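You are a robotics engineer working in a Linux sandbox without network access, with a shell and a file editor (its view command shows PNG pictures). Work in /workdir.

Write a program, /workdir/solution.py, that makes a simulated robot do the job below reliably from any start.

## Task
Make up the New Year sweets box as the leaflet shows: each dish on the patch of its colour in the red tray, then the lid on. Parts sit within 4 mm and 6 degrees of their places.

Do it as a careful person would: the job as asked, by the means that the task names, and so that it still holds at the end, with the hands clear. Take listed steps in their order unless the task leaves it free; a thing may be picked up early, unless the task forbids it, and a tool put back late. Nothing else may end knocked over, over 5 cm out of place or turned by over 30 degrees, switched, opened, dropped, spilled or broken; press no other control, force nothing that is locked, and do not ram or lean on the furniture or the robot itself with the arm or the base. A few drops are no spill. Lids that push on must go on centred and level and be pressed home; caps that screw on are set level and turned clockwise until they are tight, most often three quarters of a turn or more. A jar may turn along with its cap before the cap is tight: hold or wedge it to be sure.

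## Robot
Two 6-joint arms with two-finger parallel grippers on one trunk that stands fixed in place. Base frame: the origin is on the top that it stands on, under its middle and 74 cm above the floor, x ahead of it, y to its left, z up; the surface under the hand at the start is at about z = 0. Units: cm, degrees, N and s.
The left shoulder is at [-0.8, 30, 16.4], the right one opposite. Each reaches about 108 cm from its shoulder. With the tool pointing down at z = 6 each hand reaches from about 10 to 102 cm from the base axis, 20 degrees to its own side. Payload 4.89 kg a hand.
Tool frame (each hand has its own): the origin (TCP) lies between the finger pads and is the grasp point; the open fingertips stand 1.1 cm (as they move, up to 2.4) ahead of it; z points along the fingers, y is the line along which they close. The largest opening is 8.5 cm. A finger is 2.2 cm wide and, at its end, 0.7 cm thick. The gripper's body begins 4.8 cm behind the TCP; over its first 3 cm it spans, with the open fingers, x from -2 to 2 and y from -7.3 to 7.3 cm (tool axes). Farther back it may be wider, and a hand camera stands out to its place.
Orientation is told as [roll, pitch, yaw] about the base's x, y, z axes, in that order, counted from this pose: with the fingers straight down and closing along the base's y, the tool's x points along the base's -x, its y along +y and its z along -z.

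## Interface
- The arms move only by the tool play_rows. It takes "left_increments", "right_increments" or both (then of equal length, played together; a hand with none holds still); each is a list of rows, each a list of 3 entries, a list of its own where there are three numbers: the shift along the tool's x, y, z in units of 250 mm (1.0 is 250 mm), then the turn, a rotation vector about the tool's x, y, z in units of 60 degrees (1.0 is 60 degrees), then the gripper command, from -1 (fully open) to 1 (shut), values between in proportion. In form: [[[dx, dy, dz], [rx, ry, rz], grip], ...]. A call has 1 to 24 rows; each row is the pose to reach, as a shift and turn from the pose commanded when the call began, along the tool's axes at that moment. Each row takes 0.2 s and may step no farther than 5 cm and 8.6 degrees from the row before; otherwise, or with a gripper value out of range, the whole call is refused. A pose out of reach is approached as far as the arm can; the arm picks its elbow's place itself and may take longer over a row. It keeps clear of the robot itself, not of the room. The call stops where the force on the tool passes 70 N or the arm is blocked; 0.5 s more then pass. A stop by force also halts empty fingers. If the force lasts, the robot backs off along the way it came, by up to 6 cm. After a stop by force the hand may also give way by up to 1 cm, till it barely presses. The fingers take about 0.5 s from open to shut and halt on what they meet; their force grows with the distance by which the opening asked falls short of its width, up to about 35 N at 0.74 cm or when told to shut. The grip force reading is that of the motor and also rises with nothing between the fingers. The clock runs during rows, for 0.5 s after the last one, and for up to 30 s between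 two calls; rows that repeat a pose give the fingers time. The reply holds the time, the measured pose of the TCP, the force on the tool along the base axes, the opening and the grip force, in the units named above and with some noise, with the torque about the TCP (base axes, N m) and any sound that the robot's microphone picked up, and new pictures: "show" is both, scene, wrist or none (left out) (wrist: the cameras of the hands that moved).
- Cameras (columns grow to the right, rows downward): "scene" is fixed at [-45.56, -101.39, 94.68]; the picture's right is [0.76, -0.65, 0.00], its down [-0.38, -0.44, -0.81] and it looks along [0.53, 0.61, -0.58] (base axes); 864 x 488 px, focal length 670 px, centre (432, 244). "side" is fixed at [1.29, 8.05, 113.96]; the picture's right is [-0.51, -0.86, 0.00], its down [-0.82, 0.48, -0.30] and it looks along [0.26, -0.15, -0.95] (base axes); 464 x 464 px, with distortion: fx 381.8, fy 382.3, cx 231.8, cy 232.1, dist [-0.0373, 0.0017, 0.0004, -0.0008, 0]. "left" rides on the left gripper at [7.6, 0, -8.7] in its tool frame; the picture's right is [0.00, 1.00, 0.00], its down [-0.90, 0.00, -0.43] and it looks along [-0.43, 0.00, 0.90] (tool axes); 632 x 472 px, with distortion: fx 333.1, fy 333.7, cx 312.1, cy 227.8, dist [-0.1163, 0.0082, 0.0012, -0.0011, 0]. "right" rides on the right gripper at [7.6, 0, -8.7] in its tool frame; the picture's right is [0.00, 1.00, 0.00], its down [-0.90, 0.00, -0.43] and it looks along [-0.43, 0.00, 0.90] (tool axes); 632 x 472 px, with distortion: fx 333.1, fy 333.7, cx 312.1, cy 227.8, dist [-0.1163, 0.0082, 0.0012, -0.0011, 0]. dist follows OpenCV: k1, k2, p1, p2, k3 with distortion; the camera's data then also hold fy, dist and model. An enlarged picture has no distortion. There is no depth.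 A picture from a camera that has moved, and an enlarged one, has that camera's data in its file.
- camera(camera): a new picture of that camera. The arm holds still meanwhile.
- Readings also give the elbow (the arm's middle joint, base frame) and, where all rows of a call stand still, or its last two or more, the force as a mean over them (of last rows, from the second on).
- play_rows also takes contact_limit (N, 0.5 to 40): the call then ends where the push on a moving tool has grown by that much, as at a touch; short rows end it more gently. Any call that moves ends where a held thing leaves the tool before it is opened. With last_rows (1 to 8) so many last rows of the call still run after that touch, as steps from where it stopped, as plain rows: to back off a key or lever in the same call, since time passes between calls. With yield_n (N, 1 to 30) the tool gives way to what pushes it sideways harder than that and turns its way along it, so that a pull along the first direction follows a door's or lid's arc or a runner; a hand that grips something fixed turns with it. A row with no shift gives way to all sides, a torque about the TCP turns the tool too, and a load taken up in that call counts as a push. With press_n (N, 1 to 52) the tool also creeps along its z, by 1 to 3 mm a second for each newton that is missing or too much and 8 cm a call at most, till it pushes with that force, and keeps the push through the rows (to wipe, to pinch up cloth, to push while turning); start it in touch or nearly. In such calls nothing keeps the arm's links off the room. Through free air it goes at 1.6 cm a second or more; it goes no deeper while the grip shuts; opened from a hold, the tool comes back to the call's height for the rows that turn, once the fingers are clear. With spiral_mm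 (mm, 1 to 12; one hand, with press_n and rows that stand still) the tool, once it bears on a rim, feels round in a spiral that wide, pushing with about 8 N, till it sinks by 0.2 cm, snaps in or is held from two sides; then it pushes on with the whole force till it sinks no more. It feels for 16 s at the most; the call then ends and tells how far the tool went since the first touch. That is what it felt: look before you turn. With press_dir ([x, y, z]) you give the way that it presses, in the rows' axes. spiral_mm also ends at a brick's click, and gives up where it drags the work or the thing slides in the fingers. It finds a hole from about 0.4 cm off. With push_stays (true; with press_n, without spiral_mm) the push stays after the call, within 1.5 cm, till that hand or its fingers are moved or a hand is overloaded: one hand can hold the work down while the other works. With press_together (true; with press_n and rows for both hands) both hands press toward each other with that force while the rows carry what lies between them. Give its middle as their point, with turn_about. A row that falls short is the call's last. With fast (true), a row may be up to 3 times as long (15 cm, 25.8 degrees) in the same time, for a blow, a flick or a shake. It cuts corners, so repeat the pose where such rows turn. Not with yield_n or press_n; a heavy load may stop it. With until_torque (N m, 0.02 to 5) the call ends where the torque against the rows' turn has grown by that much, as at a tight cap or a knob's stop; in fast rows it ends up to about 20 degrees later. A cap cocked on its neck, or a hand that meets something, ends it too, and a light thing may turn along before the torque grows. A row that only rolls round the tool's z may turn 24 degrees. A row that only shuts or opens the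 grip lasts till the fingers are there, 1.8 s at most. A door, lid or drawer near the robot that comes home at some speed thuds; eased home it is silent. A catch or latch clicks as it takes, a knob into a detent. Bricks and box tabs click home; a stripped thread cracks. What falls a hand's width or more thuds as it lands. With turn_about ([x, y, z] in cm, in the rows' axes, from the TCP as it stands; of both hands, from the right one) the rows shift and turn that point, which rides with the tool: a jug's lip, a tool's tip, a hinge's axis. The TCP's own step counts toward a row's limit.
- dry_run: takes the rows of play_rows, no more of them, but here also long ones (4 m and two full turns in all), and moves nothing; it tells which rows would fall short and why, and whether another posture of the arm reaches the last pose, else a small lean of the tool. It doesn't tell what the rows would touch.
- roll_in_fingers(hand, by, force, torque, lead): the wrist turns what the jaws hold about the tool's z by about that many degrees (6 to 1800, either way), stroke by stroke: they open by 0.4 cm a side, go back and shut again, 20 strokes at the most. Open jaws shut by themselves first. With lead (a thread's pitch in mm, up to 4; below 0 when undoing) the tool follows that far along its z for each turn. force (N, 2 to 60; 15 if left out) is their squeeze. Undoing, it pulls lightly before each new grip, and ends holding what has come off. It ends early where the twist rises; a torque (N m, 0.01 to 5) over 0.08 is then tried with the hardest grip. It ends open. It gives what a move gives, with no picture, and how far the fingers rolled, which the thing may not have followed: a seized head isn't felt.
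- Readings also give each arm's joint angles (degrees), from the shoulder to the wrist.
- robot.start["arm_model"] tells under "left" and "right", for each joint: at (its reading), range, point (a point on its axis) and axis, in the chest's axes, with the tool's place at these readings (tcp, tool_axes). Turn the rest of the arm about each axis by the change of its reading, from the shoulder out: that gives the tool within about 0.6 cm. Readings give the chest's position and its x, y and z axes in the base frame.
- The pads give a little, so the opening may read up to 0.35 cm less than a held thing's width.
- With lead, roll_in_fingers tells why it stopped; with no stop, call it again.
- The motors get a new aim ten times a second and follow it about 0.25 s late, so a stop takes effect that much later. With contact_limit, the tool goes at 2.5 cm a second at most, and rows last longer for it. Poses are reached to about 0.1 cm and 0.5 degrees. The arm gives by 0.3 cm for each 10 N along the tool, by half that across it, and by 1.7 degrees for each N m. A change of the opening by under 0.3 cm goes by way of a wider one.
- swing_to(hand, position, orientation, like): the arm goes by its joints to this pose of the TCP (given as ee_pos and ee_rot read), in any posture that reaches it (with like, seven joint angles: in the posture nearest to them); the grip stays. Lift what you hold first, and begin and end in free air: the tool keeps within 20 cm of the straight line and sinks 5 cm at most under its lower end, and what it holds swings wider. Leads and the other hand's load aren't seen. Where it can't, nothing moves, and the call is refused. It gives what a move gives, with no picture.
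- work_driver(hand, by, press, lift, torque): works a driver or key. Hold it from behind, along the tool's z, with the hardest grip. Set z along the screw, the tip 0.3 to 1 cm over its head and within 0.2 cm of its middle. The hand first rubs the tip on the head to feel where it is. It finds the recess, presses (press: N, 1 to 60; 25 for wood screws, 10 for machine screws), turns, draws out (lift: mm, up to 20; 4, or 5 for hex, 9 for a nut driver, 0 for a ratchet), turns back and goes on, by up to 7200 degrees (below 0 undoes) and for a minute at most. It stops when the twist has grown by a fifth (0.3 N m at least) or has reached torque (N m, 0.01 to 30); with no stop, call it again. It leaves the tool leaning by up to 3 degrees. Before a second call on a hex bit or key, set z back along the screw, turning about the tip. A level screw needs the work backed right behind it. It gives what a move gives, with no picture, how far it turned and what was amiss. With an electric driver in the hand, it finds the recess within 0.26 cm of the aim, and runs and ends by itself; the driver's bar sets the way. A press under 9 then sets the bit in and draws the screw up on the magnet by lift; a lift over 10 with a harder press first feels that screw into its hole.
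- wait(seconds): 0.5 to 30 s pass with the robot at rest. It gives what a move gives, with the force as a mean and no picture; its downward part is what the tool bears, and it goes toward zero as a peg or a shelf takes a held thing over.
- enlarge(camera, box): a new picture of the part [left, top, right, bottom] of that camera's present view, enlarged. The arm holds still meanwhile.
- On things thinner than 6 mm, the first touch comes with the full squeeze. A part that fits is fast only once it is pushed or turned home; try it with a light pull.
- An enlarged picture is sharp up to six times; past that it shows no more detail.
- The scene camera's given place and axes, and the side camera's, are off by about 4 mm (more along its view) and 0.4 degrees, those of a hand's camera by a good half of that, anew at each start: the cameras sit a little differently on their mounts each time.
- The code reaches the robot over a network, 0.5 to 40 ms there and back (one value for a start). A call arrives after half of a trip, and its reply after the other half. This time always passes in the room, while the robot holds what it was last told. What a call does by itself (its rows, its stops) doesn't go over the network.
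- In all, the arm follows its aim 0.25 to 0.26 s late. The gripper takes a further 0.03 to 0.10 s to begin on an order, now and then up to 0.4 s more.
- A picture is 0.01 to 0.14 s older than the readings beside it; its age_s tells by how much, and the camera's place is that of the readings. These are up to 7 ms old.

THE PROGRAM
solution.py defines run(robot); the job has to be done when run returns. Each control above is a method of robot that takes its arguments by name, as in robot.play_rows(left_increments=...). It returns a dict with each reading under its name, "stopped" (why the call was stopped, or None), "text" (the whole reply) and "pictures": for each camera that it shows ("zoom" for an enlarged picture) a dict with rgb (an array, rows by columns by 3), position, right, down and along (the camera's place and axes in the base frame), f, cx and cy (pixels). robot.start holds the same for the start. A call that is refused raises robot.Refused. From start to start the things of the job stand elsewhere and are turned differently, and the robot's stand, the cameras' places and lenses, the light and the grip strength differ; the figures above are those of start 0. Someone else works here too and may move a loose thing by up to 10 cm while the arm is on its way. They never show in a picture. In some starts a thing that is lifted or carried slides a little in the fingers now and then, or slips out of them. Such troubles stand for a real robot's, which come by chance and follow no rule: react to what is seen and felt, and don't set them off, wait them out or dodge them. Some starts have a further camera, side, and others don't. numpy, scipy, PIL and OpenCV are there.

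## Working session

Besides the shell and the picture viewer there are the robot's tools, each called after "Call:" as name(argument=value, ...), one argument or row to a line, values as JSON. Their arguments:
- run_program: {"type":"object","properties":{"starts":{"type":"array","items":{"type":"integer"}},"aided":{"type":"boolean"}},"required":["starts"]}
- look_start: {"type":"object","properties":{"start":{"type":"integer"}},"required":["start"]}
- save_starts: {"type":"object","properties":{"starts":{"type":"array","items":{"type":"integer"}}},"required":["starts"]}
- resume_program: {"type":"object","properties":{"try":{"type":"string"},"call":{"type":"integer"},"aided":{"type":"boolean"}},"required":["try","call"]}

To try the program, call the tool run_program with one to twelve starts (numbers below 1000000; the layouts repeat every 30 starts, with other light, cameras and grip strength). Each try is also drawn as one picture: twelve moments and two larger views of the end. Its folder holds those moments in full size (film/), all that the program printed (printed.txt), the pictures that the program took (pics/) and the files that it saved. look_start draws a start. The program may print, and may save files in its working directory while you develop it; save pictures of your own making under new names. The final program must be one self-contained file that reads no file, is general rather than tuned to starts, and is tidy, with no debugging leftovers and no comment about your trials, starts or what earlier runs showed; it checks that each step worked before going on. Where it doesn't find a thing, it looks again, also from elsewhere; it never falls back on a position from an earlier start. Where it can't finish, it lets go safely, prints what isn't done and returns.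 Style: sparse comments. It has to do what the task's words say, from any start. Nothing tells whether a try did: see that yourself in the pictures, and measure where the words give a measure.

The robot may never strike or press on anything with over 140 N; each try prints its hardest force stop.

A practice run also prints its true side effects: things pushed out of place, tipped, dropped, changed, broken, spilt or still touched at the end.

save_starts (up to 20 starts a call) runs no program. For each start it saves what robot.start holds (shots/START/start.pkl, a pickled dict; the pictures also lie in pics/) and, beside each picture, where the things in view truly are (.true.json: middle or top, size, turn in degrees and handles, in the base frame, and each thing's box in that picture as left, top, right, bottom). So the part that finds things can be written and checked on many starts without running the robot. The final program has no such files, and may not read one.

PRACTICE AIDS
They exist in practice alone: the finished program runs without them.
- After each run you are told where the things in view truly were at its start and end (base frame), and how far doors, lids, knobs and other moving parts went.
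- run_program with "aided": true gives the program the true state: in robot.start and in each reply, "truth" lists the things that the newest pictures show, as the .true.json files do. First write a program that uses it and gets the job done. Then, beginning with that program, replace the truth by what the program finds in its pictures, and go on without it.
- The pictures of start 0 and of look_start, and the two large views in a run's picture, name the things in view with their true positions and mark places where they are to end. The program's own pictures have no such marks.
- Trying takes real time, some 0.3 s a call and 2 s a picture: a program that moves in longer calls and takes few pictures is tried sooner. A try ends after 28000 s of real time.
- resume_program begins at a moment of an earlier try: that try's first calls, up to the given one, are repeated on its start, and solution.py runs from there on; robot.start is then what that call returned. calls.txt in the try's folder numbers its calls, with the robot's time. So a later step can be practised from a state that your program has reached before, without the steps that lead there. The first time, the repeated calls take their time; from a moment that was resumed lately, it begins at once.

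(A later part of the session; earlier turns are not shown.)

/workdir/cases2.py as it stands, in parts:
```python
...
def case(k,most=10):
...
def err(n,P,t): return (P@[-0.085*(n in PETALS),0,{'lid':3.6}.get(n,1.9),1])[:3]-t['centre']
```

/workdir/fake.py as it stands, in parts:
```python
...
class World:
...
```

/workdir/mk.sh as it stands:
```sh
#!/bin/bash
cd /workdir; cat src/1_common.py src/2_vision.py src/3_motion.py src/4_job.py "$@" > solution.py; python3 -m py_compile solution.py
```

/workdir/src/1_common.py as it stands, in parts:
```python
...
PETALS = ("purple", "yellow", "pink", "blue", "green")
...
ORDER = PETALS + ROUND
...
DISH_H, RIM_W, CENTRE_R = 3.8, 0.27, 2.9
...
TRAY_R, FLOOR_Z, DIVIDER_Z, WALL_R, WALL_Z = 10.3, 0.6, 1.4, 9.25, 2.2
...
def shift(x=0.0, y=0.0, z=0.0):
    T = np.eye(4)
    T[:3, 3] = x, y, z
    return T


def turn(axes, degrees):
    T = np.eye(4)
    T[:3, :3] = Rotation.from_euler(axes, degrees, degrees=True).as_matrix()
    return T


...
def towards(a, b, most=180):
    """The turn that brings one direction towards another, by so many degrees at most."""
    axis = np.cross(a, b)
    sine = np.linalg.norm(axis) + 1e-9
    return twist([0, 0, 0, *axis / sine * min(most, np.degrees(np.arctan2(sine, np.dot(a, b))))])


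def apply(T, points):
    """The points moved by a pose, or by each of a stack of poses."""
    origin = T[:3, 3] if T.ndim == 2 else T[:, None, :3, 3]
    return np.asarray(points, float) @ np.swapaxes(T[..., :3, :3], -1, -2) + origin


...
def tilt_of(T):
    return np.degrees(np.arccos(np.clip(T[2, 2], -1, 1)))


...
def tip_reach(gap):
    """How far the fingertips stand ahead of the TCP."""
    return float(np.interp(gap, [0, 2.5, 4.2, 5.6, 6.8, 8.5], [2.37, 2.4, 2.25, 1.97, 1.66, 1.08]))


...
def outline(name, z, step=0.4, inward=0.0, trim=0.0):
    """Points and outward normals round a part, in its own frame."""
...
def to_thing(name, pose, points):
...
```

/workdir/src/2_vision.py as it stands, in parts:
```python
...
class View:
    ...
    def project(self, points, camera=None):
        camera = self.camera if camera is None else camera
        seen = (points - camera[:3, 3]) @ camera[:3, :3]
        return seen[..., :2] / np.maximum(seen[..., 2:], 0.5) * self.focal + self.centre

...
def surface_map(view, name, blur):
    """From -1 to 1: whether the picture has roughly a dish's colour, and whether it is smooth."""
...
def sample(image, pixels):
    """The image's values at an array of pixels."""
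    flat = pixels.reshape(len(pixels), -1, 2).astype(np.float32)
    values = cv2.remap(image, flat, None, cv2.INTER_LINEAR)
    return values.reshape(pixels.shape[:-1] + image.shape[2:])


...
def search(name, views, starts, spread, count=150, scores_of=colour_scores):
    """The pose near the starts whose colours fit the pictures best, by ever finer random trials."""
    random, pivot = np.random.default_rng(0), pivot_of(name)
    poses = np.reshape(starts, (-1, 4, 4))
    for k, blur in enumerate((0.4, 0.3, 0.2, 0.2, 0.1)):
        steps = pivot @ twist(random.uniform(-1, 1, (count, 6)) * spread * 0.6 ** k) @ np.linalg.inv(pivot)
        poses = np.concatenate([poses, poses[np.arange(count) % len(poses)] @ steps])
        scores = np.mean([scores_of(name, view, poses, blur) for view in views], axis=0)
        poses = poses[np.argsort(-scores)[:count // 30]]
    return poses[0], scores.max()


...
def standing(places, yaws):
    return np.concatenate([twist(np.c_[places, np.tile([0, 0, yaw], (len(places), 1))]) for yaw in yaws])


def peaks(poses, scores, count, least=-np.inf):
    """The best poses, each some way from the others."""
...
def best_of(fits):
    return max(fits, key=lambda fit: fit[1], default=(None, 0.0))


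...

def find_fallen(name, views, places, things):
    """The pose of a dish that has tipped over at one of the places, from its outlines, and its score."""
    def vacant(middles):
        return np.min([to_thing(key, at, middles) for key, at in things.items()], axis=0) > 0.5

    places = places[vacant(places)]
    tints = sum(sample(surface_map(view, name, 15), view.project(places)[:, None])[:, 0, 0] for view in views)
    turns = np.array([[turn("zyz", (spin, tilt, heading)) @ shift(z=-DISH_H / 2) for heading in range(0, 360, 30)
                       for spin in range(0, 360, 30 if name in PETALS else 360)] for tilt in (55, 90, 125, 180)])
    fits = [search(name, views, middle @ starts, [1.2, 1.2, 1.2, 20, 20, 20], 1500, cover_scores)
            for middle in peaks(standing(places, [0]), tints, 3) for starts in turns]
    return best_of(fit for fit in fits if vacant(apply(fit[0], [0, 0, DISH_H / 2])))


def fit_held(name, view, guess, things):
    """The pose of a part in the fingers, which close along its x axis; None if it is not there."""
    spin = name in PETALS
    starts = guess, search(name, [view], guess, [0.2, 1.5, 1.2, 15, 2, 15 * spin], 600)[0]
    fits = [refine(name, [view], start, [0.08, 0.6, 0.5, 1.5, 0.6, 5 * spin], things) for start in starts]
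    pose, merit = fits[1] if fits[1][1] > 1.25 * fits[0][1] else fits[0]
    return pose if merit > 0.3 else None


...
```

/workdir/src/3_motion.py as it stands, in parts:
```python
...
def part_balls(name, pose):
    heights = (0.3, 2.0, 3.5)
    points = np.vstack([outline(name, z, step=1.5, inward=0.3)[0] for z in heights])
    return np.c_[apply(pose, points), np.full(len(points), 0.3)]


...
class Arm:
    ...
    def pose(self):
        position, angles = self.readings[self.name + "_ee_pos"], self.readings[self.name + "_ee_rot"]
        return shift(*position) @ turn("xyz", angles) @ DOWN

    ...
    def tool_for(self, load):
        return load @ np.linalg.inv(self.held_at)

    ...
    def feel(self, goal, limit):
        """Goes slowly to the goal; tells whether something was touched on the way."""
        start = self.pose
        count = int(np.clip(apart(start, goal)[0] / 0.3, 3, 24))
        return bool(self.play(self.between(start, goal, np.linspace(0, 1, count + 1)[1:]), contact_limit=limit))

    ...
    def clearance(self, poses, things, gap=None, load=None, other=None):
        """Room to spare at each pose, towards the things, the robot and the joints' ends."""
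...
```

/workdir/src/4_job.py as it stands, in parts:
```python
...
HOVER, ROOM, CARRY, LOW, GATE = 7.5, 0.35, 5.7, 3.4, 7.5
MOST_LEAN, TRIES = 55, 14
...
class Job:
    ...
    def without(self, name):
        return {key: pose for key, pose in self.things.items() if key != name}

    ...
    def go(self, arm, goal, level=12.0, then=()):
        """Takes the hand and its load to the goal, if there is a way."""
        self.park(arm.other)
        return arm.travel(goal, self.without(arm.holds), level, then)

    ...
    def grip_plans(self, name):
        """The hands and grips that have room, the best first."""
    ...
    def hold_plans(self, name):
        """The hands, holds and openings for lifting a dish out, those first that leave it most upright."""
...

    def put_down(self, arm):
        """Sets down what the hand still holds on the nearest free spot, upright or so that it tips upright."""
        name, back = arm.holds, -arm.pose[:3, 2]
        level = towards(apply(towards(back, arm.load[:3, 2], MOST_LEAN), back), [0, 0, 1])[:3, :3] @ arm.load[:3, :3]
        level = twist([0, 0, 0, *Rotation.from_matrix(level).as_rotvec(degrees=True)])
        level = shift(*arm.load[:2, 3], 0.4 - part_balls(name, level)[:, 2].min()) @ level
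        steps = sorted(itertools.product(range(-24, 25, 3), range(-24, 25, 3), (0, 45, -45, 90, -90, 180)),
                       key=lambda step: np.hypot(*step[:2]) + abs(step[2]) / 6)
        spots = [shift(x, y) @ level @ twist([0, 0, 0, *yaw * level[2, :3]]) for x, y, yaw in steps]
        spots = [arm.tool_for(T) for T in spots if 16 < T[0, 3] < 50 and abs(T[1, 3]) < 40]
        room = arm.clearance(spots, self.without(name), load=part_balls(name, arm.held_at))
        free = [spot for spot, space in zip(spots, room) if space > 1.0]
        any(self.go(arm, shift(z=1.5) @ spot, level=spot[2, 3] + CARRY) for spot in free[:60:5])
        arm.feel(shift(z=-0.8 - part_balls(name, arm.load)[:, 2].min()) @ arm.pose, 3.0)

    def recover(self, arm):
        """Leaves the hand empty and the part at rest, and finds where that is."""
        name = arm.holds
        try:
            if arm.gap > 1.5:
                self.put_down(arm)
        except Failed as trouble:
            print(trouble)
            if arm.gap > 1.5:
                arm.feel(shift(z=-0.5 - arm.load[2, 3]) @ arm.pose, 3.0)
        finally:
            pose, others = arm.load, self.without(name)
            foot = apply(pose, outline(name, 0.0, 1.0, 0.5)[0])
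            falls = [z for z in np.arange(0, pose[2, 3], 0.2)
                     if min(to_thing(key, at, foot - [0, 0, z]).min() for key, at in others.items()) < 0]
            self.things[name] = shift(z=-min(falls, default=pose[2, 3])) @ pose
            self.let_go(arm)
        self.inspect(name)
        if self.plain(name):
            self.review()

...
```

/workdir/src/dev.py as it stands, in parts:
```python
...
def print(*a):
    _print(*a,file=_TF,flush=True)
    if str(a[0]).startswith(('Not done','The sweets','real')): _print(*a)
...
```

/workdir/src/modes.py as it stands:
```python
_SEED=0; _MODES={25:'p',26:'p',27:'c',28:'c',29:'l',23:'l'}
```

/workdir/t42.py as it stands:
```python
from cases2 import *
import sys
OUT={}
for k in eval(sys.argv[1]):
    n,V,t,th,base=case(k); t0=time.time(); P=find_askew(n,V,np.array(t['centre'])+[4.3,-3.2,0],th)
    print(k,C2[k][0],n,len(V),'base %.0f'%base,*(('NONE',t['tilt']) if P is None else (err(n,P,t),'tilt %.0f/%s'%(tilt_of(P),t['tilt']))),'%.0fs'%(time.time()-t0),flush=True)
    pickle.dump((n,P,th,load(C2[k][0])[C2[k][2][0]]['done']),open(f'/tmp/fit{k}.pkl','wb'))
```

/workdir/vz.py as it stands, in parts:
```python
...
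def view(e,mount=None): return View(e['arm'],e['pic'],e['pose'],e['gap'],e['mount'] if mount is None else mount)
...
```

```bash
cd /workdir && python3 - <<'EOF'
import re
s=open('src/4_job.py').read()
a=s.index('    def put_down(self, arm):'); b=s.index('    def recover(self, arm):')
s=s[:a]+'''    def put_down(self, arm):
        """Sets down what the hand still holds on the nearest free spot, as upright as the hand can lean."""
        name, load, back = arm.holds, arm.load, -arm.pose[:3, 2]
        up = apply(towards(back, load[:3, 2], MOST_LEAN), back)
        level = towards(up, [0, 0, 1]) @ shift(*-load[:3, 3]) @ load
        height = 0.4 - part_balls(name, level)[:, 2].min()
        steps = sorted(itertools.product(range(-24, 25, 3), range(-24, 25, 3), (0, 45, -45, 90, -90, 180)),
                       key=lambda step: np.hypot(*step[:2]) + abs(step[2]) / 6)
        spots = [shift(*load[:2, 3] + (x, y), height) @ turn("z", yaw) @ level for x, y, yaw in steps]
        spots = [arm.tool_for(T) for T in spots if 16 < T[0, 3] < 50 and abs(T[1, 3]) < 40]
        room = arm.clearance(spots, self.without(name), load=part_balls(name, arm.held_at))
        free = [spot for spot, space in zip(spots, room) if space > 0.8]
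        any(self.go(arm, shift(z=1.5) @ spot, level=spot[2, 3] + CARRY) for spot in free[:60:5])
        arm.feel(shift(z=-0.8 - part_balls(name, arm.load)[:, 2].min()) @ arm.pose, 3.0)

'''+s[b:]
open('src/4_job.py','w').write(s)
EOF
cat > t43.py <<'EOF'
"""hold_plans and put_down on fitted poses (kinematic)"""
from fake import *
import fake,glob
_s=open('src/2_vision.py').read()
for f in sorted(glob.glob('/tmp/fit*.pkl'),key=lambda f:int(f[8:-4])):
    n,P,th,done=pickle.load(open(f,'rb'))
    if P is None: continue
    W=fake.W=World(0); J=Job(W); J.things=th|{n:P}; J.done=set(done)
    t0=time.time(); g=J.grip_plans(n) if tilt_of(P)<45 else []; pl=J.hold_plans(n); dt=time.time()-t0
    c=apply(P,[0,0,1.9]); print(f[8:-4],n,c,'r %.1f'%np.linalg.norm(c[:2]-th['tray'][:2,3]),'tilt %.0f'%tilt_of(P),'done',len(done),'grips',len(g),'holds',len(pl),'%.1fs'%dt)
    for arm,h,o in pl[:3]:
        print('     ',arm.name,'open %.1f'%o,'lean %.0f'%(180-tilt_of(P@h)),'vs up %.0f'%(180-tilt_of(h)),'tips',apply(h,[0,0,tip_reach(o-1.6)]),'room %.2f'%arm.clearance([P@h],J.without(n),o)[0])
EOF
export OMP_NUM_THREADS=1 OPENBLAS_NUM_THREADS=1; ./mk.sh && python3 t43.py
```

```text
2 purple [34.7  1.3  3.5] r 6.2 tilt 25 done 0 grips 4 holds 74 0.6s
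      left open 7.2 lean 25 vs up 0 tips [-0.  -0.   2.1] room 0.97
      left open 7.2 lean 25 vs up 0 tips [0.  0.  2.1] room 0.97
      left open 7.2 lean 28 vs up 15 tips [0.  0.1 2.1] room 0.84
7 pink [38.7  2.1  3.7] r 6.6 tilt 29 done 2 grips 4 holds 48 0.4s
      left open 7.2 lean 29 vs up 0 tips [-0.  -0.   2.1] room 0.63
      left open 7.2 lean 29 vs up 0 tips [0.  0.  2.1] room 0.63
      left open 7.2 lean 29 vs up 0 tips [0.  0.  1.6] room 0.36
12 yellow [36.  23.7  2.3] r 12.3 tilt 84 done 1 grips 0 holds 32 0.6s
      left open 5.4 lean 7 vs up 90 tips [-1.7  0.   1.9] room 0.67
      left open 5.4 lean 12 vs up 90 tips [-1.6 -0.4  1.9] room 0.66
      left open 5.4 lean 7 vs up 90 tips [-1.2  0.   1.9] room 0.18
13 pink [42.6  8.7  2.7] r 15.7 tilt 94 done 2 grips 0 holds 152 0.9s
      left open 5.4 lean 7 vs up 90 tips [ 0.3 -0.   1.9] room 1.70
      left open 5.4 lean 7 vs up 90 tips [0.3 0.  1.9] room 1.70
      left open 5.4 lean 9 vs up 90 tips [0.3 0.1 1.9] room 1.47
14 pink [42.9  7.7  2.4] r 15.9 tilt 80 done 2 grips 0 holds 172 0.9s
      left open 5.4 lean 12 vs up 90 tips [ 0.3 -0.1  1.9] room 1.73
      left open 5.4 lean 12 vs up 90 tips [ 0.3 -0.1  1.9] room 1.73
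      left open 5.4 lean 14 vs up 90 tips [ 0.3 -0.   1.9] room 1.65
16 purple [ 30.1 -20.1   2.8] r 17.2 tilt 86 done 0 grips 0 holds 89 0.8s
      right open 5.4 lean 8 vs up 90 tips [-0.2  0.   1.9] room 0.09
      right open 5.4 lean 8 vs up 90 tips [-0.2 -0.   1.9] room 0.09
      right open 5.4 lean 9 vs up 90 tips [-0.2  0.1  1.9] room 0.09
18 purple [ 36.3 -10.4   2.8] r 13.1 tilt 89 done 0 grips 0 holds 152 1.1s
      right open 5.4 lean 8 vs up 90 tips [-0.2  0.   1.9] room 1.00
      right open 5.4 lean 8 vs up 90 tips [-0.2 -0.   1.9] room 1.00
      right open 5.4 lean 7 vs up 90 tips [-0.2 -0.1  1.9] room 0.93
19 purple [18.3  9.3  1.8] r 15.6 tilt 179 done 0 grips 0 holds 60 0.6s
      left open 7.2 lean 30 vs up 150 tips [-0.  -0.2  2.2] room 1.43
      left open 7.2 lean 30 vs up 150 tips [0.  0.1 1.7] room 1.82
      left open 7.2 lean 15 vs up 165 tips [0.  0.1 2.2] room 1.64
20 centre [32.3  2.2  1.9] r 0.4 tilt 47 done 5 grips 0 holds 0 4.8s
25 centre [33.   4.2  6.2] r 2.4 tilt 3 done 5 grips 46 holds 856 5.6s
      left open 7.4 lean 3 vs up 0 tips [-0.  -0.   1.6] room 1.76
      left open 7.4 lean 3 vs up 0 tips [ 0.  -0.   1.6] room 1.76
      left open 7.4 lean 3 vs up 0 tips [0.  0.  1.6] room 1.74
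26 centre [32.4  4.3  2.4] r 2.3 tilt 63 done 5 grips 0 holds 0 4.0s
27 centre [39.3 15.5  2.7] r 15.3 tilt 91 done 5 grips 0 holds 176 3.4s
      left open 7.4 lean 32 vs up 60 tips [ 0.3 -0.1  1.7] room 2.06
      left open 7.4 lean 33 vs up 60 tips [ 0.2 -0.1  1.7] room 1.66
      left open 7.4 lean 46 vs up 45 tips [ 0.2 -0.1  1.7] room 1.43
32 purple [32.7 -3.6  3.9] r 5.7 tilt 62 done 0 grips 0 holds 145 1.1s
      right open 5.4 lean 28 vs up 90 tips [0.3 0.1 1.9] room 0.93
      right open 5.4 lean 28 vs up 90 tips [0.3 0.1 1.9] room 0.93
      right open 5.4 lean 31 vs up 90 tips [0.3 0.1 1.9] room 0.82
34 blue [12.  -5.7  2.7] r 15.2 tilt 88 done 3 grips 0 holds 54 1.1s
      right open 5.4 lean 7 vs up 90 tips [ 0.3 -0.   1.9] room 1.87
      right open 5.4 lean 7 vs up 90 tips [0.3 0.  1.9] room 1.46
      right open 5.4 lean 7 vs up 90 tips [-0.2  0.   1.9] room 2.20
35 green [21.9  2.2  4.2] r 7.3 tilt 53 done 4 grips 0 holds 15 1.0s
      left open 7.2 lean 47 vs up 15 tips [-0.  -0.2  2.6] room 0.80
      left open 7.2 lean 47 vs up 15 tips [-0.  -0.3  3.1] room 1.13
      left open 7.2 lean 47 vs up 15 tips [-0.  -0.1  2.1] room 0.32
37 green [22.5  2.2  4.5] r 6.9 tilt 39 done 4 grips 0 holds 26 1.0s
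      left open 7.2 lean 31 vs up 30 tips [-0.  -0.1  2.1] room 1.17
      left open 7.2 lean 32 vs up 15 tips [-0.  -0.1  2.1] room 0.98
      left open 7.2 lean 32 vs up 15 tips [-0.  -0.1  2.1] room 0.98
38 green [22.3  1.6  4. ] r 6.6 tilt 49 done 4 grips 0 holds 15 1.0s
      left open 7.2 lean 47 vs up 15 tips [-0.  -0.3  3.1] room 0.62
      left open 7.2 lean 47 vs up 15 tips [-0.  -0.2  2.6] room 0.20
      left open 7.2 lean 47 vs up 15 tips [-0.  -0.2  2.6] room -0.01
39 green [22.9  1.4  3.8] r 6.0 tilt 66 done 4 grips 0 holds 20 0.9s
      left open 5.4 lean 45 vs up 90 tips [-2.3  1.3  1.9] room 0.88
      left open 5.4 lean 45 vs up 90 tips [-2.3  1.4  1.9] room 0.88
      left open 5.4 lean 31 vs up 90 tips [-2.3 -1.3  1.9] room 0.35
42 centre [32.3  2.1  4.1] r 0.3 tilt 57 done 5 grips 0 holds 31 4.2s
      left open 7.4 lean 12 vs up 45 tips [-0.7 -0.4  2.7] room 0.99
      left open 7.4 lean 3 vs up 60 tips [-0.5 -0.3  2.2] room 0.63
      left open 7.4 lean 12 vs up 45 tips [-0.4 -0.2  2.4] room 0.50
43 centre [32.3  2.1  4.1] r 0.3 tilt 55 done 5 grips 0 holds 39 3.7s
      left open 7.4 lean 10 vs up 45 tips [-0.8  0.   2.7] room 1.10
      left open 7.4 lean 10 vs up 45 tips [-0.5  0.   2.4] room 0.61
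      left open 7.4 lean 6 vs up 60 tips [-0.6  0.   2.2] room 0.67
44 centre [32.8  4.   3.2] r 2.1 tilt 65 done 5 grips 0 holds 10 3.5s
      left open 7.4 lean 20 vs up 45 tips [-0.7 -0.4  2.7] room 0.04
      right open 7.4 lean 20 vs up 45 tips [-0.7 -0.4  2.7] room 0.04
      left open 5.4 lean 25 vs up 90 tips [-1.5 -0.8  1.9] room 0.01
48 centre [32.   2.2  3.1] r 0.2 tilt 11 done 5 grips 0 holds 14 5.0s
      left open 7.4 lean 4 vs up 15 tips [0.1 0.3 3.1] room 0.18
      left open 7.4 lean 4 vs up 15 tips [0.1 0.3 3.1] room 0.18
      left open 7.4 lean 5 vs up 15 tips [0.  0.3 3.1] room 0.09
```

```bash
cd /workdir && cp -r src src_old5 && cat cases.py vz.py 2>/dev/null | head -40; grep -n "search(\|colour_scores(\|rough_scores(\|cover_scores" src/*.py
```

```text
from vz import *
CASES=[('024_start19','pink',range(49,60)),('024_start19','pink',range(115,123)),('024_start20','purple',range(22,31)),('024_start20','purple',range(32,41)),
('024_start21','centre',range(54,65)),('024_start21','centre',range(119,130)),('024_start21','centre',range(141,151)),('024_start22','centre',range(52,63)),
('024_start24','purple',range(18,27)),('024_start24','purple',range(28,37)),('024_start23','lid',(62,63,65,69,87)),('024_start23','lid',(91,92,93,94)),('024_start23','lid',(105,106,107,108)),
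('023_start13','centre',(74,75,76,77)),('023_start6','yellow',range(34,50)),('023_start16','green',range(54,70))]
_L={}
def load(d):
    if d not in _L: _L.clear(); _L[d]=pickle.load(open(f'runs/{d}/log.pkl','rb'))
    return _L[d]
def getv(d,i):
    e=load(d)[i]; e=dict(e,pic=dict(e['pic'],rgb=cv2.imdecode(e['png'],1)[:,:,::-1].copy())); return view(e)
def truth(d,n,idx): return [t for i in idx for t in load(d)[i]['truth'] if t['name']==TRUE_NAME[n]][0]
def wire(v,n,P,c,label,S=230,r=7):
    r=12 if n=='lid' else r
    im=bgr(v); p=v.project(np.array([c]))[0]; h=r*v.scale(np.array(c)); k=S/(2*h)
    A=np.array([[k,0,S/2-k*p[0]],[0,k,S/2-k*p[1]]]); im=cv2.warpAffine(np.clip(im*1.35,0,255).astype(np.uint8),A,(S,S),flags=cv2.INTER_CUBIC)
    if P is not None:
      for z,col in ((0,(255,0,0)),(4.2 if n=='lid' else 3.8,(255,255,255))):
        for q in v.project(apply(P,outline(n,z,0.6)[0])):
            q=A@np.r_[q,1]; cv2.circle(im,(int(q[0]*8),int(q[1]*8)),9,col,-1,cv2.LINE_AA,3)
    return cv2.putText(im,label,(3,16),0,0.5,(255,255,255),1,cv2.LINE_AA)
from dv import *
import time
exec(open('src/1_common.py').read())
_s=open('src/stub_vision.py').read(); exec(_s[:_s.index('class View')])
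exec(compile(open('src/2_vision.py').read(),'src/2_vision.py','exec'))
exec(compile(open('src/3_motion.py').read(),'src/3_motion.py','exec'))
np.set_printoptions(precision=2,suppress=True,linewidth=200)
def view(e,mount=None): return View(e['arm'],e['pic'],e['pose'],e['gap'],e['mount'] if mount is None else mount)
def bgr(v): return np.clip(v.rgb[:,:,::-1],0,255).astype(np.uint8).copy()
LOGS=['013_start0','013_start8','013_start6','013_start19','013_start1','013_start26']
def anytrue(L,name):
    for e in L:
        T,_=true_pose(name,e['truth'])
        if T is not None: return T
def mounts(L):
    T=anytrue(L,'tray'); T=L[-1]['things']['tray'] if T is None else T
    V=[view(e,np.zeros(6)) for e in L if ('calibrate' in e['stack'] or 'survey' in e['stack']) and not e['done']]
    return fit_mounts([v for v in V if find('tray',v,{'tray':T})[0] is not None],T)[0]
def inview(v,T,z=3.8,r=3):
src/2_vision.py:233:def colour_scores(name, view, poses, blur):
src/2_vision.py:239:def cover_scores(name, view, poses, blur):
src/2_vision.py:253:def search(name, views, starts, spread, count=150, scores_of=colour_scores):
src/2_vision.py:368:            colours = max(0.0, colour_scores(name, view, pose[None], 0.05)[0])
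src/2_vision.py:414:def rough_scores(name, views, poses, blur):
src/2_vision.py:415:    return np.concatenate([sum(colour_scores(name, view, part, blur) for view in views)
src/2_vision.py:427:    scores = rough_scores(name, [view], poses, 0.4)
src/2_vision.py:460:        pose, score = search(name, [view], upright(name, start, things), [1, 1, 0, 0, 0, 15 * spin])
src/2_vision.py:466:        starts = pose, search(name, [view], pose, [1, 1, 0.8, 14, 14, 12 * spin], 600)[0]
src/2_vision.py:482:        pose, score = search(name, above, start, [1.5, 1.5, 1.5, 18, 18, 20 * spin], 900)
src/2_vision.py:489:    tops = peaks(poses, rough_scores(name, views, poses, 0.6), 3)
src/2_vision.py:506:    fits = [search(name, views, middle @ starts, [1.2, 1.2, 1.2, 20, 20, 20], 1500, cover_scores)
src/2_vision.py:514:    starts = guess, search(name, [view], guess, [0.2, 1.5, 1.2, 15, 2, 15 * spin], 600)[0]
src/2_vision.py:521:    pose, score = search("leaflet", views, shift(48), [14, 26, 0, 0, 0, 14], 2400)
```

```bash
cd /workdir && python3 - <<'EOF'
s=open('src/2_vision.py').read()
s=s.replace('''def search(name, views, starts, spread, count=150, scores_of=colour_scores):''','''def search(name, views, starts, spread, count=150, scores_of=colour_scores, costs_of=lambda poses: 0):''')
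s=s.replace('''        scores = np.mean([scores_of(name, view, poses, blur) for view in views], axis=0)
''','''        scores = np.mean([scores_of(name, view, poses, blur) for view in views], axis=0) - costs_of(poses)
''')
a=s.index('def find_fallen'); b=s.index('def fit_held')
s=s[:a]+'''def find_fallen(name, views, places, things):
    """The pose of a dish that has tipped over at one of the places, from its outlines, and its score."""
    def room(points):
        return np.min([to_thing(key, at, points) for key, at in things.items() if key in ORDER] + [points[..., 2]], 0)

    def overlaps(poses):
        return 0.2 * (-0.2 - room(apply(poses, rims)).min(1)).clip(0)

    rims = np.vstack([outline(name, z, 1.5)[0] for z in (0, DISH_H)])
    places = places[room(places) > 0.5]
    tints = sum(sample(surface_map(view, name, 15), view.project(places)[:, None])[:, 0, 0] for view in views)
    turns = np.array([[turn("zyz", (spin, tilt, heading)) @ shift(z=-DISH_H / 2) for heading in range(0, 360, 30)
                       for spin in range(0, 360, 30 if name in PETALS else 360)] for tilt in (55, 90, 125, 180)])
    return best_of(search(name, views, middle @ starts, [1.2, 1.2, 1.2, 20, 20, 20], 1500, cover_scores, overlaps)
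                   for middle in peaks(standing(places, [0]), tints, 3) for starts in turns)


'''+s[b:]
open('src/2_vision.py','w').write(s)
EOF
export OMP_NUM_THREADS=1 OPENBLAS_NUM_THREADS=1; (timeout 560 python3 t42.py "(20,26,42,43,44,45,27)" > /tmp/a.txt 2>&1 & timeout 560 python3 t42.py "(12,13,16,19,32,35,37,38,39)" > /tmp/b.txt 2>&1; wait); cat /tmp/a.txt /tmp/b.txt
```

```text
20 023_start13 centre 4 base 35 [ 0.1   0.08 -0.79] tilt 41/50 28s
26 024_start21 centre 7 base 86 NONE 121 43s
42 026_start27 centre 6 base 72 NONE 65 37s
43 026_start27 centre 9 base 88 NONE 65 56s
44 026_start27 centre 7 base 88 NONE 65 41s
45 026_start27 centre 6 base 92 [ 0.05 -0.05 -0.04] tilt 0/0 8s
27 024_start22 centre 7 base 80 [ 0.08  0.27 -0.18] tilt 89/90 42s
12 023_start6 yellow 8 base 40 [-0.    0.08 -0.03] tilt 87/90 104s
13 024_start19 pink 7 base 79 [ 0.21  0.06 -0.07] tilt 93/90 81s
16 024_start20 purple 6 base 82 [ 0.07 -0.21 -0.13] tilt 91/90 67s
19 024_start24 purple 6 base 77 [-0.15 -0.06 -0.06] tilt 178/180 65s
32 026_start25 purple 9 base 90 [-0.05  0.02 -0.3 ] tilt 59/62 101s
35 026_start26 green 9 base 91 [-0.03  0.03 -0.21] tilt 53/56 104s
37 026_start26 green 7 base 91 [-0.06  0.03  0.05] tilt 39/39 30s
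```

```bash
cd /workdir && cat > t44.py <<'EOF'
from cases2 import *
import sys,vz
for k in eval(sys.argv[1]):
    n,V,t,th,base=case(k); t0=time.time(); near=np.array(t['centre'])+[4.3,-3.2,0]
    places = np.array(list(itertools.product(range(-16, 17), range(-16, 17), range(5)))) + near * [1, 1, 0]
    bo=vz.best_of; A=[]
    def b(f):
        A[:]=sorted(f,key=lambda x:-x[1]); return A[0]
    vz.best_of=b
    P,s=find_fallen(n,V,places+[0,0,2],th); vz.best_of=bo
    print(k,n,'true',t['centre'],t['tilt'],'%.0fs'%(time.time()-t0))
    for P,s in A[:4]: print('    ',err(n,P,t),'tilt %.0f'%tilt_of(P),'axis',P[:3,2],'score %.2f'%s,flush=True)
EOF
export OMP_NUM_THREADS=1 OPENBLAS_NUM_THREADS=1; (timeout 560 python3 t44.py "(20,26,42)" > /tmp/a.txt 2>&1 & timeout 560 python3 t44.py "(43,44,25)" > /tmp/b.txt 2>&1; wait); cat /tmp/a.txt /tmp/b.txt
```

```text
20 centre true [32.0, 2.1, 3.9] 50 18s
     [ 0.1   0.08 -0.79] tilt 41 axis [-0.39 -0.53  0.76] score 0.86
     [ 0.18  0.05 -0.78] tilt 42 axis [-0.41 -0.52  0.75] score 0.85
     [ 0.16  0.05 -0.69] tilt 46 axis [-0.54 -0.48  0.69] score 0.83
     [ 0.19  0.12 -0.64] tilt 49 axis [-0.55 -0.52  0.65] score 0.83
26 centre true [32.0, 1.9, 4.1] 121 22s
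     [ 1.51  4.7  -1.09] tilt 15 axis [-0.01  0.26  0.97] score 0.71
     [ 1.12  3.53 -0.71] tilt 23 axis [0.17 0.35 0.92] score 0.65
     [ 1.15  3.16 -0.23] tilt 31 axis [0.01 0.52 0.85] score 0.59
     [ 0.22  0.92 -0.18] tilt 93 axis [-0.03  1.   -0.06] score 0.54
42 centre true [32.0, 2.0, 3.9] 65 23s
     [ 1.24  5.03 -0.77] tilt 17 axis [0.2  0.22 0.96] score 0.66
     [ 0.21  0.07 -0.04] tilt 59 axis [ 0.3  -0.81  0.51] score 0.61
     [ 0.06  0.12 -0.08] tilt 61 axis [ 0.29 -0.82  0.49] score 0.61
     [ 0.08  0.09 -0.07] tilt 61 axis [ 0.33 -0.81  0.49] score 0.60
43 centre true [32.0, 2.0, 3.9] 65 37s
     [ 1.65  4.29 -0.7 ] tilt 20 axis [-0.05  0.34  0.94] score 0.59
     [ 0.21 -0.03 -0.14] tilt 56 axis [ 0.26 -0.79  0.56] score 0.54
     [ 0.26 -0.    0.3 ] tilt 54 axis [ 0.27 -0.76  0.59] score 0.54
     [0.28 0.07 0.05] tilt 55 axis [ 0.29 -0.77  0.57] score 0.54
44 centre true [32.0, 2.0, 3.9] 65 24s
     [ 2.22  5.39 -0.68] tilt 24 axis [-0.4   0.07  0.91] score 0.59
     [ 0.24 -0.09  0.13] tilt 54 axis [ 0.32 -0.74  0.59] score 0.50
     [0.39 0.07 0.49] tilt 53 axis [ 0.32 -0.73  0.6 ] score 0.50
     [0.38 0.05 0.4 ] tilt 53 axis [ 0.3  -0.74  0.6 ] score 0.50
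25 centre true [33.0, 4.2, 6.3] 180 24s
     [ 0.04  0.05 -0.26] tilt 175 axis [ 0.07  0.06 -1.  ] score 0.86
     [ 0.03  0.09 -0.29] tilt 174 axis [ 0.05  0.09 -1.  ] score 0.86
     [ 0.06  0.2  -0.24] tilt 174 axis [ 0.06  0.08 -0.99] score 0.86
     [ 0.02  0.39 -0.23] tilt 167 axis [ 0.    0.23 -0.97] score 0.83
```

```bash
cd /workdir && python3 - <<'EOF'
s=open('src/2_vision.py').read()
s=s.replace('''        return np.min([to_thing(key, at, points) for key, at in things.items() if key in ORDER] + [points[..., 2]], 0)
''','''        gaps = [to_thing(key, at, points) + (DIVIDER_Z - FLOOR_Z) * (key == "tray")
                for key, at in things.items() if np.linalg.norm(at[:3, 3] - places.mean(0)) < 30]
        return np.min(gaps + [points[..., 2]], axis=0)
''')
s=s.replace("return 0.2 * (-0.2 - room","return 0.6 * (-0.15 - room")
open('src/2_vision.py','w').write(s)
EOF
export OMP_NUM_THREADS=1 OPENBLAS_NUM_THREADS=1; (timeout 560 python3 t44.py "(20,26,42,32,35)" > /tmp/a.txt 2>&1 & timeout 560 python3 t44.py "(43,44,25,38,39)" > /tmp/b.txt 2>&1; wait); cat /tmp/a.txt /tmp/b.txt
```

```text
20 centre true [32.0, 2.1, 3.9] 50 15s
     [ 0.06  0.23 -0.14] tilt 43 axis [-0.23 -0.64  0.74] score 0.80
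     [ 0.01  0.25 -0.02] tilt 49 axis [-0.43 -0.62  0.66] score 0.80
     [-0.04  0.41 -0.01] tilt 50 axis [-0.43 -0.63  0.64] score 0.78
     [-0.04  0.25  0.02] tilt 59 axis [-0.47 -0.72  0.51] score 0.74
26 centre true [32.0, 1.9, 4.1] 121 28s
     [0.69 2.4  0.38] tilt 38 axis [0.14 0.6  0.79] score 0.55
     [0.45 2.44 0.51] tilt 39 axis [0.05 0.63 0.77] score 0.54
     [0.4  0.95 0.06] tilt 92 axis [ 0.08  1.   -0.03] score 0.54
     [ 0.32  0.91 -0.02] tilt 95 axis [ 0.07  0.99 -0.08] score 0.54
42 centre true [32.0, 2.0, 3.9] 65 21s
     [0.2  0.03 0.08] tilt 55 axis [ 0.32 -0.76  0.57] score 0.60
     [0.15 0.02 0.09] tilt 59 axis [ 0.26 -0.81  0.52] score 0.60
     [0.25 0.1  0.08] tilt 58 axis [ 0.26 -0.81  0.52] score 0.59
     [0.23 0.18 0.19] tilt 62 axis [ 0.31 -0.83  0.47] score 0.59
32 purple true [32.7, -3.6, 4.2] 62 46s
     [-0.09 -0.03 -0.08] tilt 62 axis [ 0.16 -0.87  0.48] score 0.73
     [-0.2  -0.12  0.07] tilt 62 axis [ 0.21 -0.86  0.47] score 0.68
     [ 0.02 -0.38  0.03] tilt 51 axis [ 0.11 -0.76  0.63] score 0.66
     [-0.18  0.11 -0.04] tilt 61 axis [ 0.1  -0.86  0.49] score 0.65
35 green true [22.0, 2.1, 4.5] 56 56s
     [-0.    0.01 -0.07] tilt 53 axis [-0.79  0.08  0.61] score 0.72
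     [ 0.02  0.05 -0.14] tilt 58 axis [-0.84  0.12  0.53] score 0.71
     [ 0.06 -0.09 -0.01] tilt 61 axis [-0.87  0.09  0.49] score 0.69
     [-0.19  0.19 -0.02] tilt 48 axis [-0.73  0.11  0.68] score 0.66
43 centre true [32.0, 2.0, 3.9] 65 35s
     [ 0.36 -0.    0.16] tilt 55 axis [ 0.3  -0.76  0.58] score 0.54
     [0.21 0.03 0.33] tilt 53 axis [ 0.32 -0.73  0.61] score 0.53
     [0.14 0.01 0.18] tilt 54 axis [ 0.27 -0.77  0.58] score 0.53
     [0.22 0.05 0.12] tilt 57 axis [ 0.27 -0.79  0.55] score 0.53
44 centre true [32.0, 2.0, 3.9] 65 24s
     [ 0.32 -0.01  0.36] tilt 51 axis [ 0.3  -0.72  0.62] score 0.50
     [ 0.27 -0.02  0.3 ] tilt 53 axis [ 0.32 -0.74  0.6 ] score 0.50
     [0.25 0.05 0.37] tilt 54 axis [ 0.32 -0.74  0.59] score 0.50
     [0.25 0.06 0.11] tilt 63 axis [ 0.21 -0.86  0.46] score 0.48
25 centre true [33.0, 4.2, 6.3] 180 25s
     [-0.03  0.14 -0.24] tilt 174 axis [ 0.05  0.09 -1.  ] score 0.86
     [ 0.05  0.15 -0.13] tilt 175 axis [ 0.04  0.09 -1.  ] score 0.85
     [ 0.06  0.24 -0.23] tilt 173 axis [ 0.04  0.12 -0.99] score 0.85
     [-0.07  0.33 -0.11] tilt 167 axis [ 0.06  0.22 -0.97] score 0.82
38 green true [22.3, 1.6, 4.1] 49 39s
     [-0.09 -0.19 -0.12] tilt 43 axis [-0.66  0.16  0.73] score 0.66
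     [0.01 0.15 0.07] tilt 53 axis [-0.8   0.07  0.6 ] score 0.65
     [-0.03 -0.02  0.22] tilt 55 axis [-0.81  0.14  0.57] score 0.64
     [0.19 0.09 0.1 ] tilt 51 axis [-0.77  0.1   0.63] score 0.63
39 green true [22.8, 1.5, 4.1] 68 43s
     [ 0.11 -0.07 -0.17] tilt 66 axis [-0.91  0.02  0.41] score 0.71
     [-0.03 -0.14 -0.1 ] tilt 61 axis [-0.87  0.04  0.49] score 0.70
     [-0.3   0.25 -0.19] tilt 56 axis [-0.83  0.05  0.55] score 0.65
     [-0.06 -0.11 -0.17] tilt 66 axis [-0.91  0.09  0.4 ] score 0.64
```

```bash
cd /workdir && export OMP_NUM_THREADS=1 OPENBLAS_NUM_THREADS=1; (timeout 500 python3 fake.py 0 1 6 8 > /tmp/a.txt 2>&1 & timeout 500 python3 fake.py 13 19 22 26 > /tmp/b.txt 2>&1; wait); cat /tmp/a.txt /tmp/b.txt; cat sq.py | head -30
```

```text
0 The sweets box is made up.
     pu:rg ye:r pi:rg -S -S bl:rg gr:lg ce:l li:r | calls 164 t 308 over dishes 62 tray 88 cpu 11
1 The sweets box is made up.
     pu:lg -S -S ye:l pi:rg bl:lg gr:lg ce:l li:r | calls 163 t 314 over dishes 57 tray 73 cpu 10
6 The sweets box is made up.
     -S pu:lg -S ye:l -S pi:l bl:lg gr:lg ce:l li:r | calls 173 t 322 over dishes 68 tray 74 cpu 11
8 The sweets box is made up.
     pu:l ye:rg -S pi:rg -S bl:lg gr:lg ce:r li:r | calls 166 t 310 over dishes 76 tray 71 cpu 9
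13 The sweets box is made up.
     -S pu:l -S ye:rg pi:rg -S bl:lg gr:lg ce:l li:r | calls 172 t 328 over dishes 60 tray 82 cpu 13
19 The sweets box is made up.
     -S pu:lg ye:rg pi:rg -S bl:rg gr:lg ce:r li:r | calls 172 t 342 over dishes 66 tray 82 cpu 9
22 The sweets box is made up.
     pu:lg ye:r pi:lg bl:lg gr:lg ce:l li:r | calls 154 t 300 over dishes 59 tray 75 cpu 5
26 The sweets box is made up.
     pu:rg -S -S ye:l pi:rg -S bl:rg gr:lg ce:l li:r | calls 170 t 331 over dishes 69 tray 95 cpu 12
import sys,re
for d in sys.argv[1:]:
    print('==',d); out=[]; on=False; idx=''
    for l in open(f'runs/{d}/trace.txt'):
        l=l.rstrip()
        if 'INJECTED' in l: on=True; out.append('\n'+l[9:]+' |'); continue
        if not on: continue
        m=re.match(r'  \[(\d+)\].* (\S+) \[',l)
        if m: idx=m.group(1)+{'views_of':'o','views_round':'r','tour':'t','confirm':'c'}.get(m.group(2).split('/')[-1],''); rev='review/views' in l; continue
        m=re.match(r'    STUDY \w+ (\d+) views to (\d+) (\[.*?\]) (.*)ERR \[(.*)\] yaw (\S+) tilt (\S+)/(\S+) (\S+)',l)
        if m: out.append('STUDY(%sv..%s %s %s %s)'%(m[1],m[2],m[3],'NONE /'+m[8] if 'NONE' in l else 'e%.1f %.0f/%s'%(sum(float(x)**2 for x in m[5].split())**.5,float(m[7]),m[8]),m[9])); continue
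        if 'NOT SEEN' in l: out.append(idx+'-'); continue
        m=re.match(r'.*saw (\w+) .* m ([\d.]+) .*ERR \[(.*)\] yaw (\S+) tilt (\S+)/(\S+)',l)
        if m:
            e=sum(float(x)**2 for x in m.group(3).split())**.5
            if not rev: out.append(f'{idx}(e{e:.1f} {float(m.group(5)):.0f}/{m.group(6)})')
            continue
        if 'saw' in l: out.append(idx+'(?)'); continue
        m=re.match(r'(pick|slide|lift_out|put_down|place|insert) ',l)
        if m:
            out.append(m.group(1).upper())
            if m.group(1)=='insert': on=False
        elif l.startswith('the ') or l.startswith('no '): out.append('<'+' '.join(l.split()[3:7])+'>')
    s=' '.join(out); s=re.sub(r'(\d+[a-z]?-) (?:\d+[a-z]?- ){2,}(\d+[a-z]?-)',r'\1..\2',s)
    print('\n'.join(x[:1100] for x in s.split('\n')))
```

```bash
cd /workdir && echo "_SEED=0; _MODES={25:'p',26:'p',27:'c',28:'c',0:'p',1:'c'}" > src/modes.py && ./mk.sh src/dev.py src/drops.py src/modes.py
```

```text
(no output)
```

Call:
run_program(
  starts=[25,26,27,28],
  aided=true,
)

```text
start 25: the program ran to its end; ended at 752 s after 372 calls; force stops 0; side effects: none; picture: runs/027_start25/film.png
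truly, at the start (base frame, cm): pink petal dish middle [14.6, -9.1, 1.9], turned 110.0 degrees; yellow petal dish middle [23.0, 47.0, 1.9], turned -8.0 degrees; green petal dish middle [38.0, 22.4, 1.9], turned 172.0 degrees; blue petal dish middle [11.5, -27.9, 1.9], turned 12.0 degrees; purple petal dish middle [22.8, 30.7, 1.9], turned -58.0 degrees; round centre dish middle [54.4, 34.2, 1.9], turned 117.0 degrees; gift tray lid middle [40.1, -25.8, 3.6], turned -90.0 degrees; leaflet middle [62.4, 2.0, 13.3], turned -90.0 degrees; round gift tray middle [32.0, 2.0, 1.1], turned -90.0 degrees
truly, at the end (base frame, cm): pink petal dish middle [36.1, 2.4, 6.3], turned -6.0 degrees; yellow petal dish middle [33.8, 7.6, 2.5], turned 72.0 degrees; green petal dish middle [38.1, 22.7, 1.9], turned 172.0 degrees; blue petal dish middle [11.5, -27.9, 1.9], turned 12.0 degrees; purple petal dish middle [33.8, -3.5, 2.5], turned -72.0 degrees; round centre dish middle [54.4, 34.2, 1.9], turned 117.0 degrees; gift tray lid middle [40.1, -25.8, 3.6], turned -90.0 degrees
Not done: pink, blue, green, centre, lid
real 1587 s cpu 518 s looks 93

start 26: the program ran to its end; ended at 1594 s after 789 calls; force stops 0; side effects: none; picture: runs/027_start26/film.png
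truly, at the start (base frame, cm): pink petal dish middle [31.7, -23.3, 1.9], turned 133.0 degrees; yellow petal dish middle [9.0, 25.0, 1.9], turned -24.0 degrees; green petal dish middle [34.2, 26.5, 1.9], turned 76.0 degrees; blue petal dish middle [22.1, -37.1, 1.9], turned 22.0 degrees; purple petal dish middle [20.0, 19.6, 1.9], turned 19.0 degrees; round centre dish middle [34.0, 15.3, 1.9], turned 172.0 degrees; gift tray lid middle [40.7, -43.0, 3.6], turned 167.0 degrees; leaflet middle [56.6, -4.3, 13.3], turned -88.0 degrees; round gift tray middle [27.0, -3.0, 1.1], turned -90.0 degrees
truly, at the end (base frame, cm): pink petal dish middle [32.9, -3.0, 2.5], turned 0.0 degrees; yellow petal dish middle [28.8, 2.6, 2.5], turned 72.0 degrees; green petal dish middle [22.3, 0.5, 2.5], turned 144.0 degrees; blue petal dish middle [22.3, -6.5, 2.5], turned -144.0 degrees; purple petal dish middle [28.8, -8.6, 2.5], turned -72.0 degrees; round centre dish middle [27.0, -3.0, 2.5], turned 171.0 degrees; gift tray lid middle [27.1, -3.1, 4.2], turned 167.0 degrees
The sweets box is made up.
real 2962 s cpu 982 s looks 175

start 27: the program ran to its end; ended at 1031 s after 544 calls; force stops 0; side effects: none; picture: runs/027_start27/film.png
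truly, at the start (base frame, cm): pink petal dish middle [13.6, -10.5, 1.9], turned -139.0 degrees; yellow petal dish middle [29.3, 45.4, 1.9], turned -10.0 degrees; green petal dish middle [40.2, 29.1, 1.9], turned -36.0 degrees; blue petal dish middle [20.4, -36.3, 1.9], turned -12.0 degrees; purple petal dish middle [20.4, 23.3, 1.9], turned 6.0 degrees; round centre dish middle [20.9, 34.0, 1.9], turned -114.0 degrees; gift tray lid middle [38.9, -31.6, 3.6], turned -72.0 degrees; leaflet middle [62.4, 2.0, 13.3], turned -90.0 degrees; round gift tray middle [32.0, 2.0, 1.1], turned -90.0 degrees
truly, at the end (base frame, cm): pink petal dish middle [38.0, 2.0, 2.5], turned 2.0 degrees; yellow petal dish middle [34.0, 7.6, 2.5], turned 71.0 degrees; green petal dish middle [27.5, 5.6, 2.5], turned 143.0 degrees; blue petal dish middle [27.4, -1.4, 2.5], turned -145.0 degrees; purple petal dish middle [34.1, -3.5, 2.5], turned -72.0 degrees; round centre dish middle [32.1, 2.2, 3.8], turned -119.0 degrees; gift tray lid middle [38.9, -31.6, 3.6], turned -72.0 degrees
Not done: centre, lid
real 1812 s cpu 409 s looks 137

start 28: the program ran to its end; ended at 1540 s after 764 calls; force stops 0; side effects: none; picture: runs/027_start28/film.png
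truly, at the start (base frame, cm): pink petal dish middle [21.8, -15.2, 1.9], turned -90.0 degrees; yellow petal dish middle [9.8, 15.5, 1.9], turned -10.0 degrees; green petal dish middle [31.8, 20.6, 1.9], turned 42.0 degrees; blue petal dish middle [18.2, -27.4, 1.9], turned 147.0 degrees; purple petal dish middle [27.3, 37.1, 1.9], turned 53.0 degrees; round centre dish middle [49.0, 36.0, 1.9], turned -145.0 degrees; gift tray lid middle [40.5, -36.8, 3.6], turned 94.0 degrees; leaflet middle [56.8, 7.4, 13.3], turned -86.0 degrees; round gift tray middle [32.0, 2.0, 1.1], turned -90.0 degrees
truly, at the end (base frame, cm): pink petal dish middle [37.7, 1.4, 2.5], turned 0.0 degrees; yellow petal dish middle [33.9, 7.0, 2.5], turned 73.0 degrees; green petal dish middle [27.3, 5.1, 2.5], turned 143.0 degrees; blue petal dish middle [27.1, -1.8, 2.5], turned -146.0 degrees; purple petal dish middle [33.7, -4.1, 2.5], turned -72.0 degrees; round centre dish middle [31.8, 1.3, 3.5], turned 104.0 degrees; gift tray lid middle [40.5, -36.8, 3.6], turned 94.0 degrees
Not done: centre, lid
real 2590 s cpu 700 s looks 177
```

```bash
cd /workdir; python3 sq.py 027_start25 027_start26 027_start27 027_start28
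```

```text
== 027_start25

drop yellow z 3.4 off 4.9 0.0 | <has slipped from the> 32o-..35o- STUDY(9v..40 [0.   0.82] e0.1 88/90 71s) 41o-..44o- STUDY(9v..49 [0.   0.82] e0.1 91/90 65s) LIFT_OUT PUT_DOWN 50o(e0.1 0/0) PICK 52c(e0.1 0/0) 53c(e0.1 0/0) PLACE INSERT 
drop pink z 5.7 off -1.8 0.9 | <has slipped from the> 62o(e0.6 17/0) STUDY(7v..68 [0.37 0.63] NONE /0 57s) 69t(e0.9 1/0) 70o(e0.4 7/0) STUDY(7v..76 [0.4  0.63] NONE /0 54s) <was not found> 77t(e1.4 0/0) 78o(e0.3 5/0) STUDY(7v..84 [0.39 0.67] NONE /0 57s) <was not found> 85t(e1.4 0/0) 86o(e0.4 7/0) STUDY(7v..92 [0.38 0.65] NONE /0 75s) <was not found>
== 027_start26

drop purple z 5.7 off 0.5 -4.7 | <has slipped from the> 18o(e0.5 6/11) STUDY(5v..22 [0.27 4.13] e0.0 11/11 16s) 23o(e0.5 6/11) STUDY(5v..27 [0.18 4.15] e0.0 11/11 17s) PICK PLACE INSERT 
drop pink z 3.4 off 3.9 0.0 | <has slipped from the> 59o-..62o- STUDY(8v..66 [0.   0.87] e0.2 90/90 72s) 67o-..70o- STUDY(8v..74 [0.   0.84] e0.3 92/90 62s) LIFT_OUT PUT_DOWN 75o-..78o- STUDY(8v..82 [0.   0.85] e0.2 93/90 70s) 83o-..86o- STUDY(8v..90 [0.   0.85] e0.3 91/90 84s) LIFT_OUT PUT_DOWN 91o(e0.0 0/0) PICK 93c(e0.1 0/0) 94c(e0.1 0/0) PLACE INSERT 
drop blue z 5.7 off 2.0 -5.6 | <has slipped from the> 105o-..108o- STUDY(9v..113 [0.   0.75] e0.0 86/90 76s) 114o-..117o- STUDY(7v..120 [0.   0.79] e0.2 88/90 82s) LIFT_OUT PUT_DOWN 121o(e0.0 0/0) PICK 123c(e0.1 0/0) 124c(e0.1 0/0) PLACE INSERT 
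drop green z 5.7 off -0.1 -1.1 | <has slipped from the> 133o-..136o- STUDY(10v..142 [0.  0.7] e0.2 64/60 95s) 143o-..146o- STUDY(10v..152 [0.   0.74] e0.2 62/60 88s) LIFT_OUT PUT_DOWN 153o(e0.0 0/0) PICK 155c(e0.1 0/0) 156c(e0.0 0/0) PLACE INSERT
== 027_start27

drop centre z 5.7 off 6.1 0.0 | <has slipped from the> 61o(e2.1 3/0) STUDY(6v..66 [0.42 2.96] e0.1 0/0 5s) 67o(e2.4 2/0) STUDY(6v..72 [0.42 3.17] e0.1 0/0 7s) PICK PLACE 
drop centre z 5.7 off 1.8 0.0 | <has slipped from the> 74o(e1.9 30/45) STUDY(6v..79 [0.99 0.68] e0.7 38/45 28s) 80o(e2.1 28/45) STUDY(6v..85 [0.72 0.67] e0.5 33/45 26s) PICK <not close on the> 86o(e1.8 20/40) STUDY(6v..91 [0.8  0.61] NONE /40 27s) 92t-..97t- 98t(e1.0 32/40) 99o- 100o(e1.7 32/40) 101o- STUDY(7v..106 [0.83 0.62] NONE /40 31s) <was not found> 107t-..116t- 117t(e1.8 27/40) 118o- 119o(e1.5 27/40) 120o- STUDY(8v..126 [0.81 0.57] NONE /40 32s) <was not found> 127t(e1.8 0/40) 128o-..131o- STUDY(9v..136 [0.91 0.6 ] NONE /40 36s) <was not found>
== 027_start28

drop centre z 5.7 off 6.6 0.0 | <has slipped from the> 55o(e1.0 4/0) STUDY(5v..59 [0.47 2.67] e0.1 1/0 4s) 60o(e1.9 29/0) STUDY(5v..64 [0.41 2.2 ] e0.1 1/0 4s) PICK PLACE 
drop centre z 5.7 off 2.8 0.0 | <has slipped from the> 66o(e2.3 3/0) STUDY(7v..72 [0.84 1.76] e0.1 1/0 5s) 73o(e1.1 5/0) STUDY(7v..79 [0.85 2.08] e0.1 4/0 6s) PICK PLACE 
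drop centre z 5.7 off 1.0 0.0 | <has slipped from the> 81o-..84o- STUDY(9v..89 [0.48 0.58] e2.3 32/90 41s) 90o-..93o- STUDY(10v..99 [0.45 0.54] e2.2 32/90 46s) PICK <not close on the> 100o-..103o- STUDY(10v..109 [0.52 0.52] e2.1 32/90 48s) PICK <not close on the> 110o-..113o- STUDY(10v..119 [0.54 0.49] e2.3 30/90 45s) PICK <not close on the> 120o-..123o- STUDY(10v..129 [0.56 0.48] e2.6 33/90 42s) PICK <not close on the> 130o- 131o(e1.4 22/90) 132o- STUDY(8v..138 [0.63 0.46] e2.9 38/90 34s) PICK <not close on the> 139o-..142o- STUDY(10v..148 [0.56 0.5 ] e2.5 32/90 66s) PICK <not close on the> 149o-..152o- STUDY(10v..158 [0.55 0.49] e2.5 34/90 52s) PICK <not close on the> 159o-..162o- STUDY(10v..168 [0.56 0.49] e2.6 32/90 47s) PICK <not close on the> 169o- 170o(e1.0 19/90) 171o- STUDY(7v..176 [0.58 0.48] e2.6 33/90 29s) PICK <not close on the>
```

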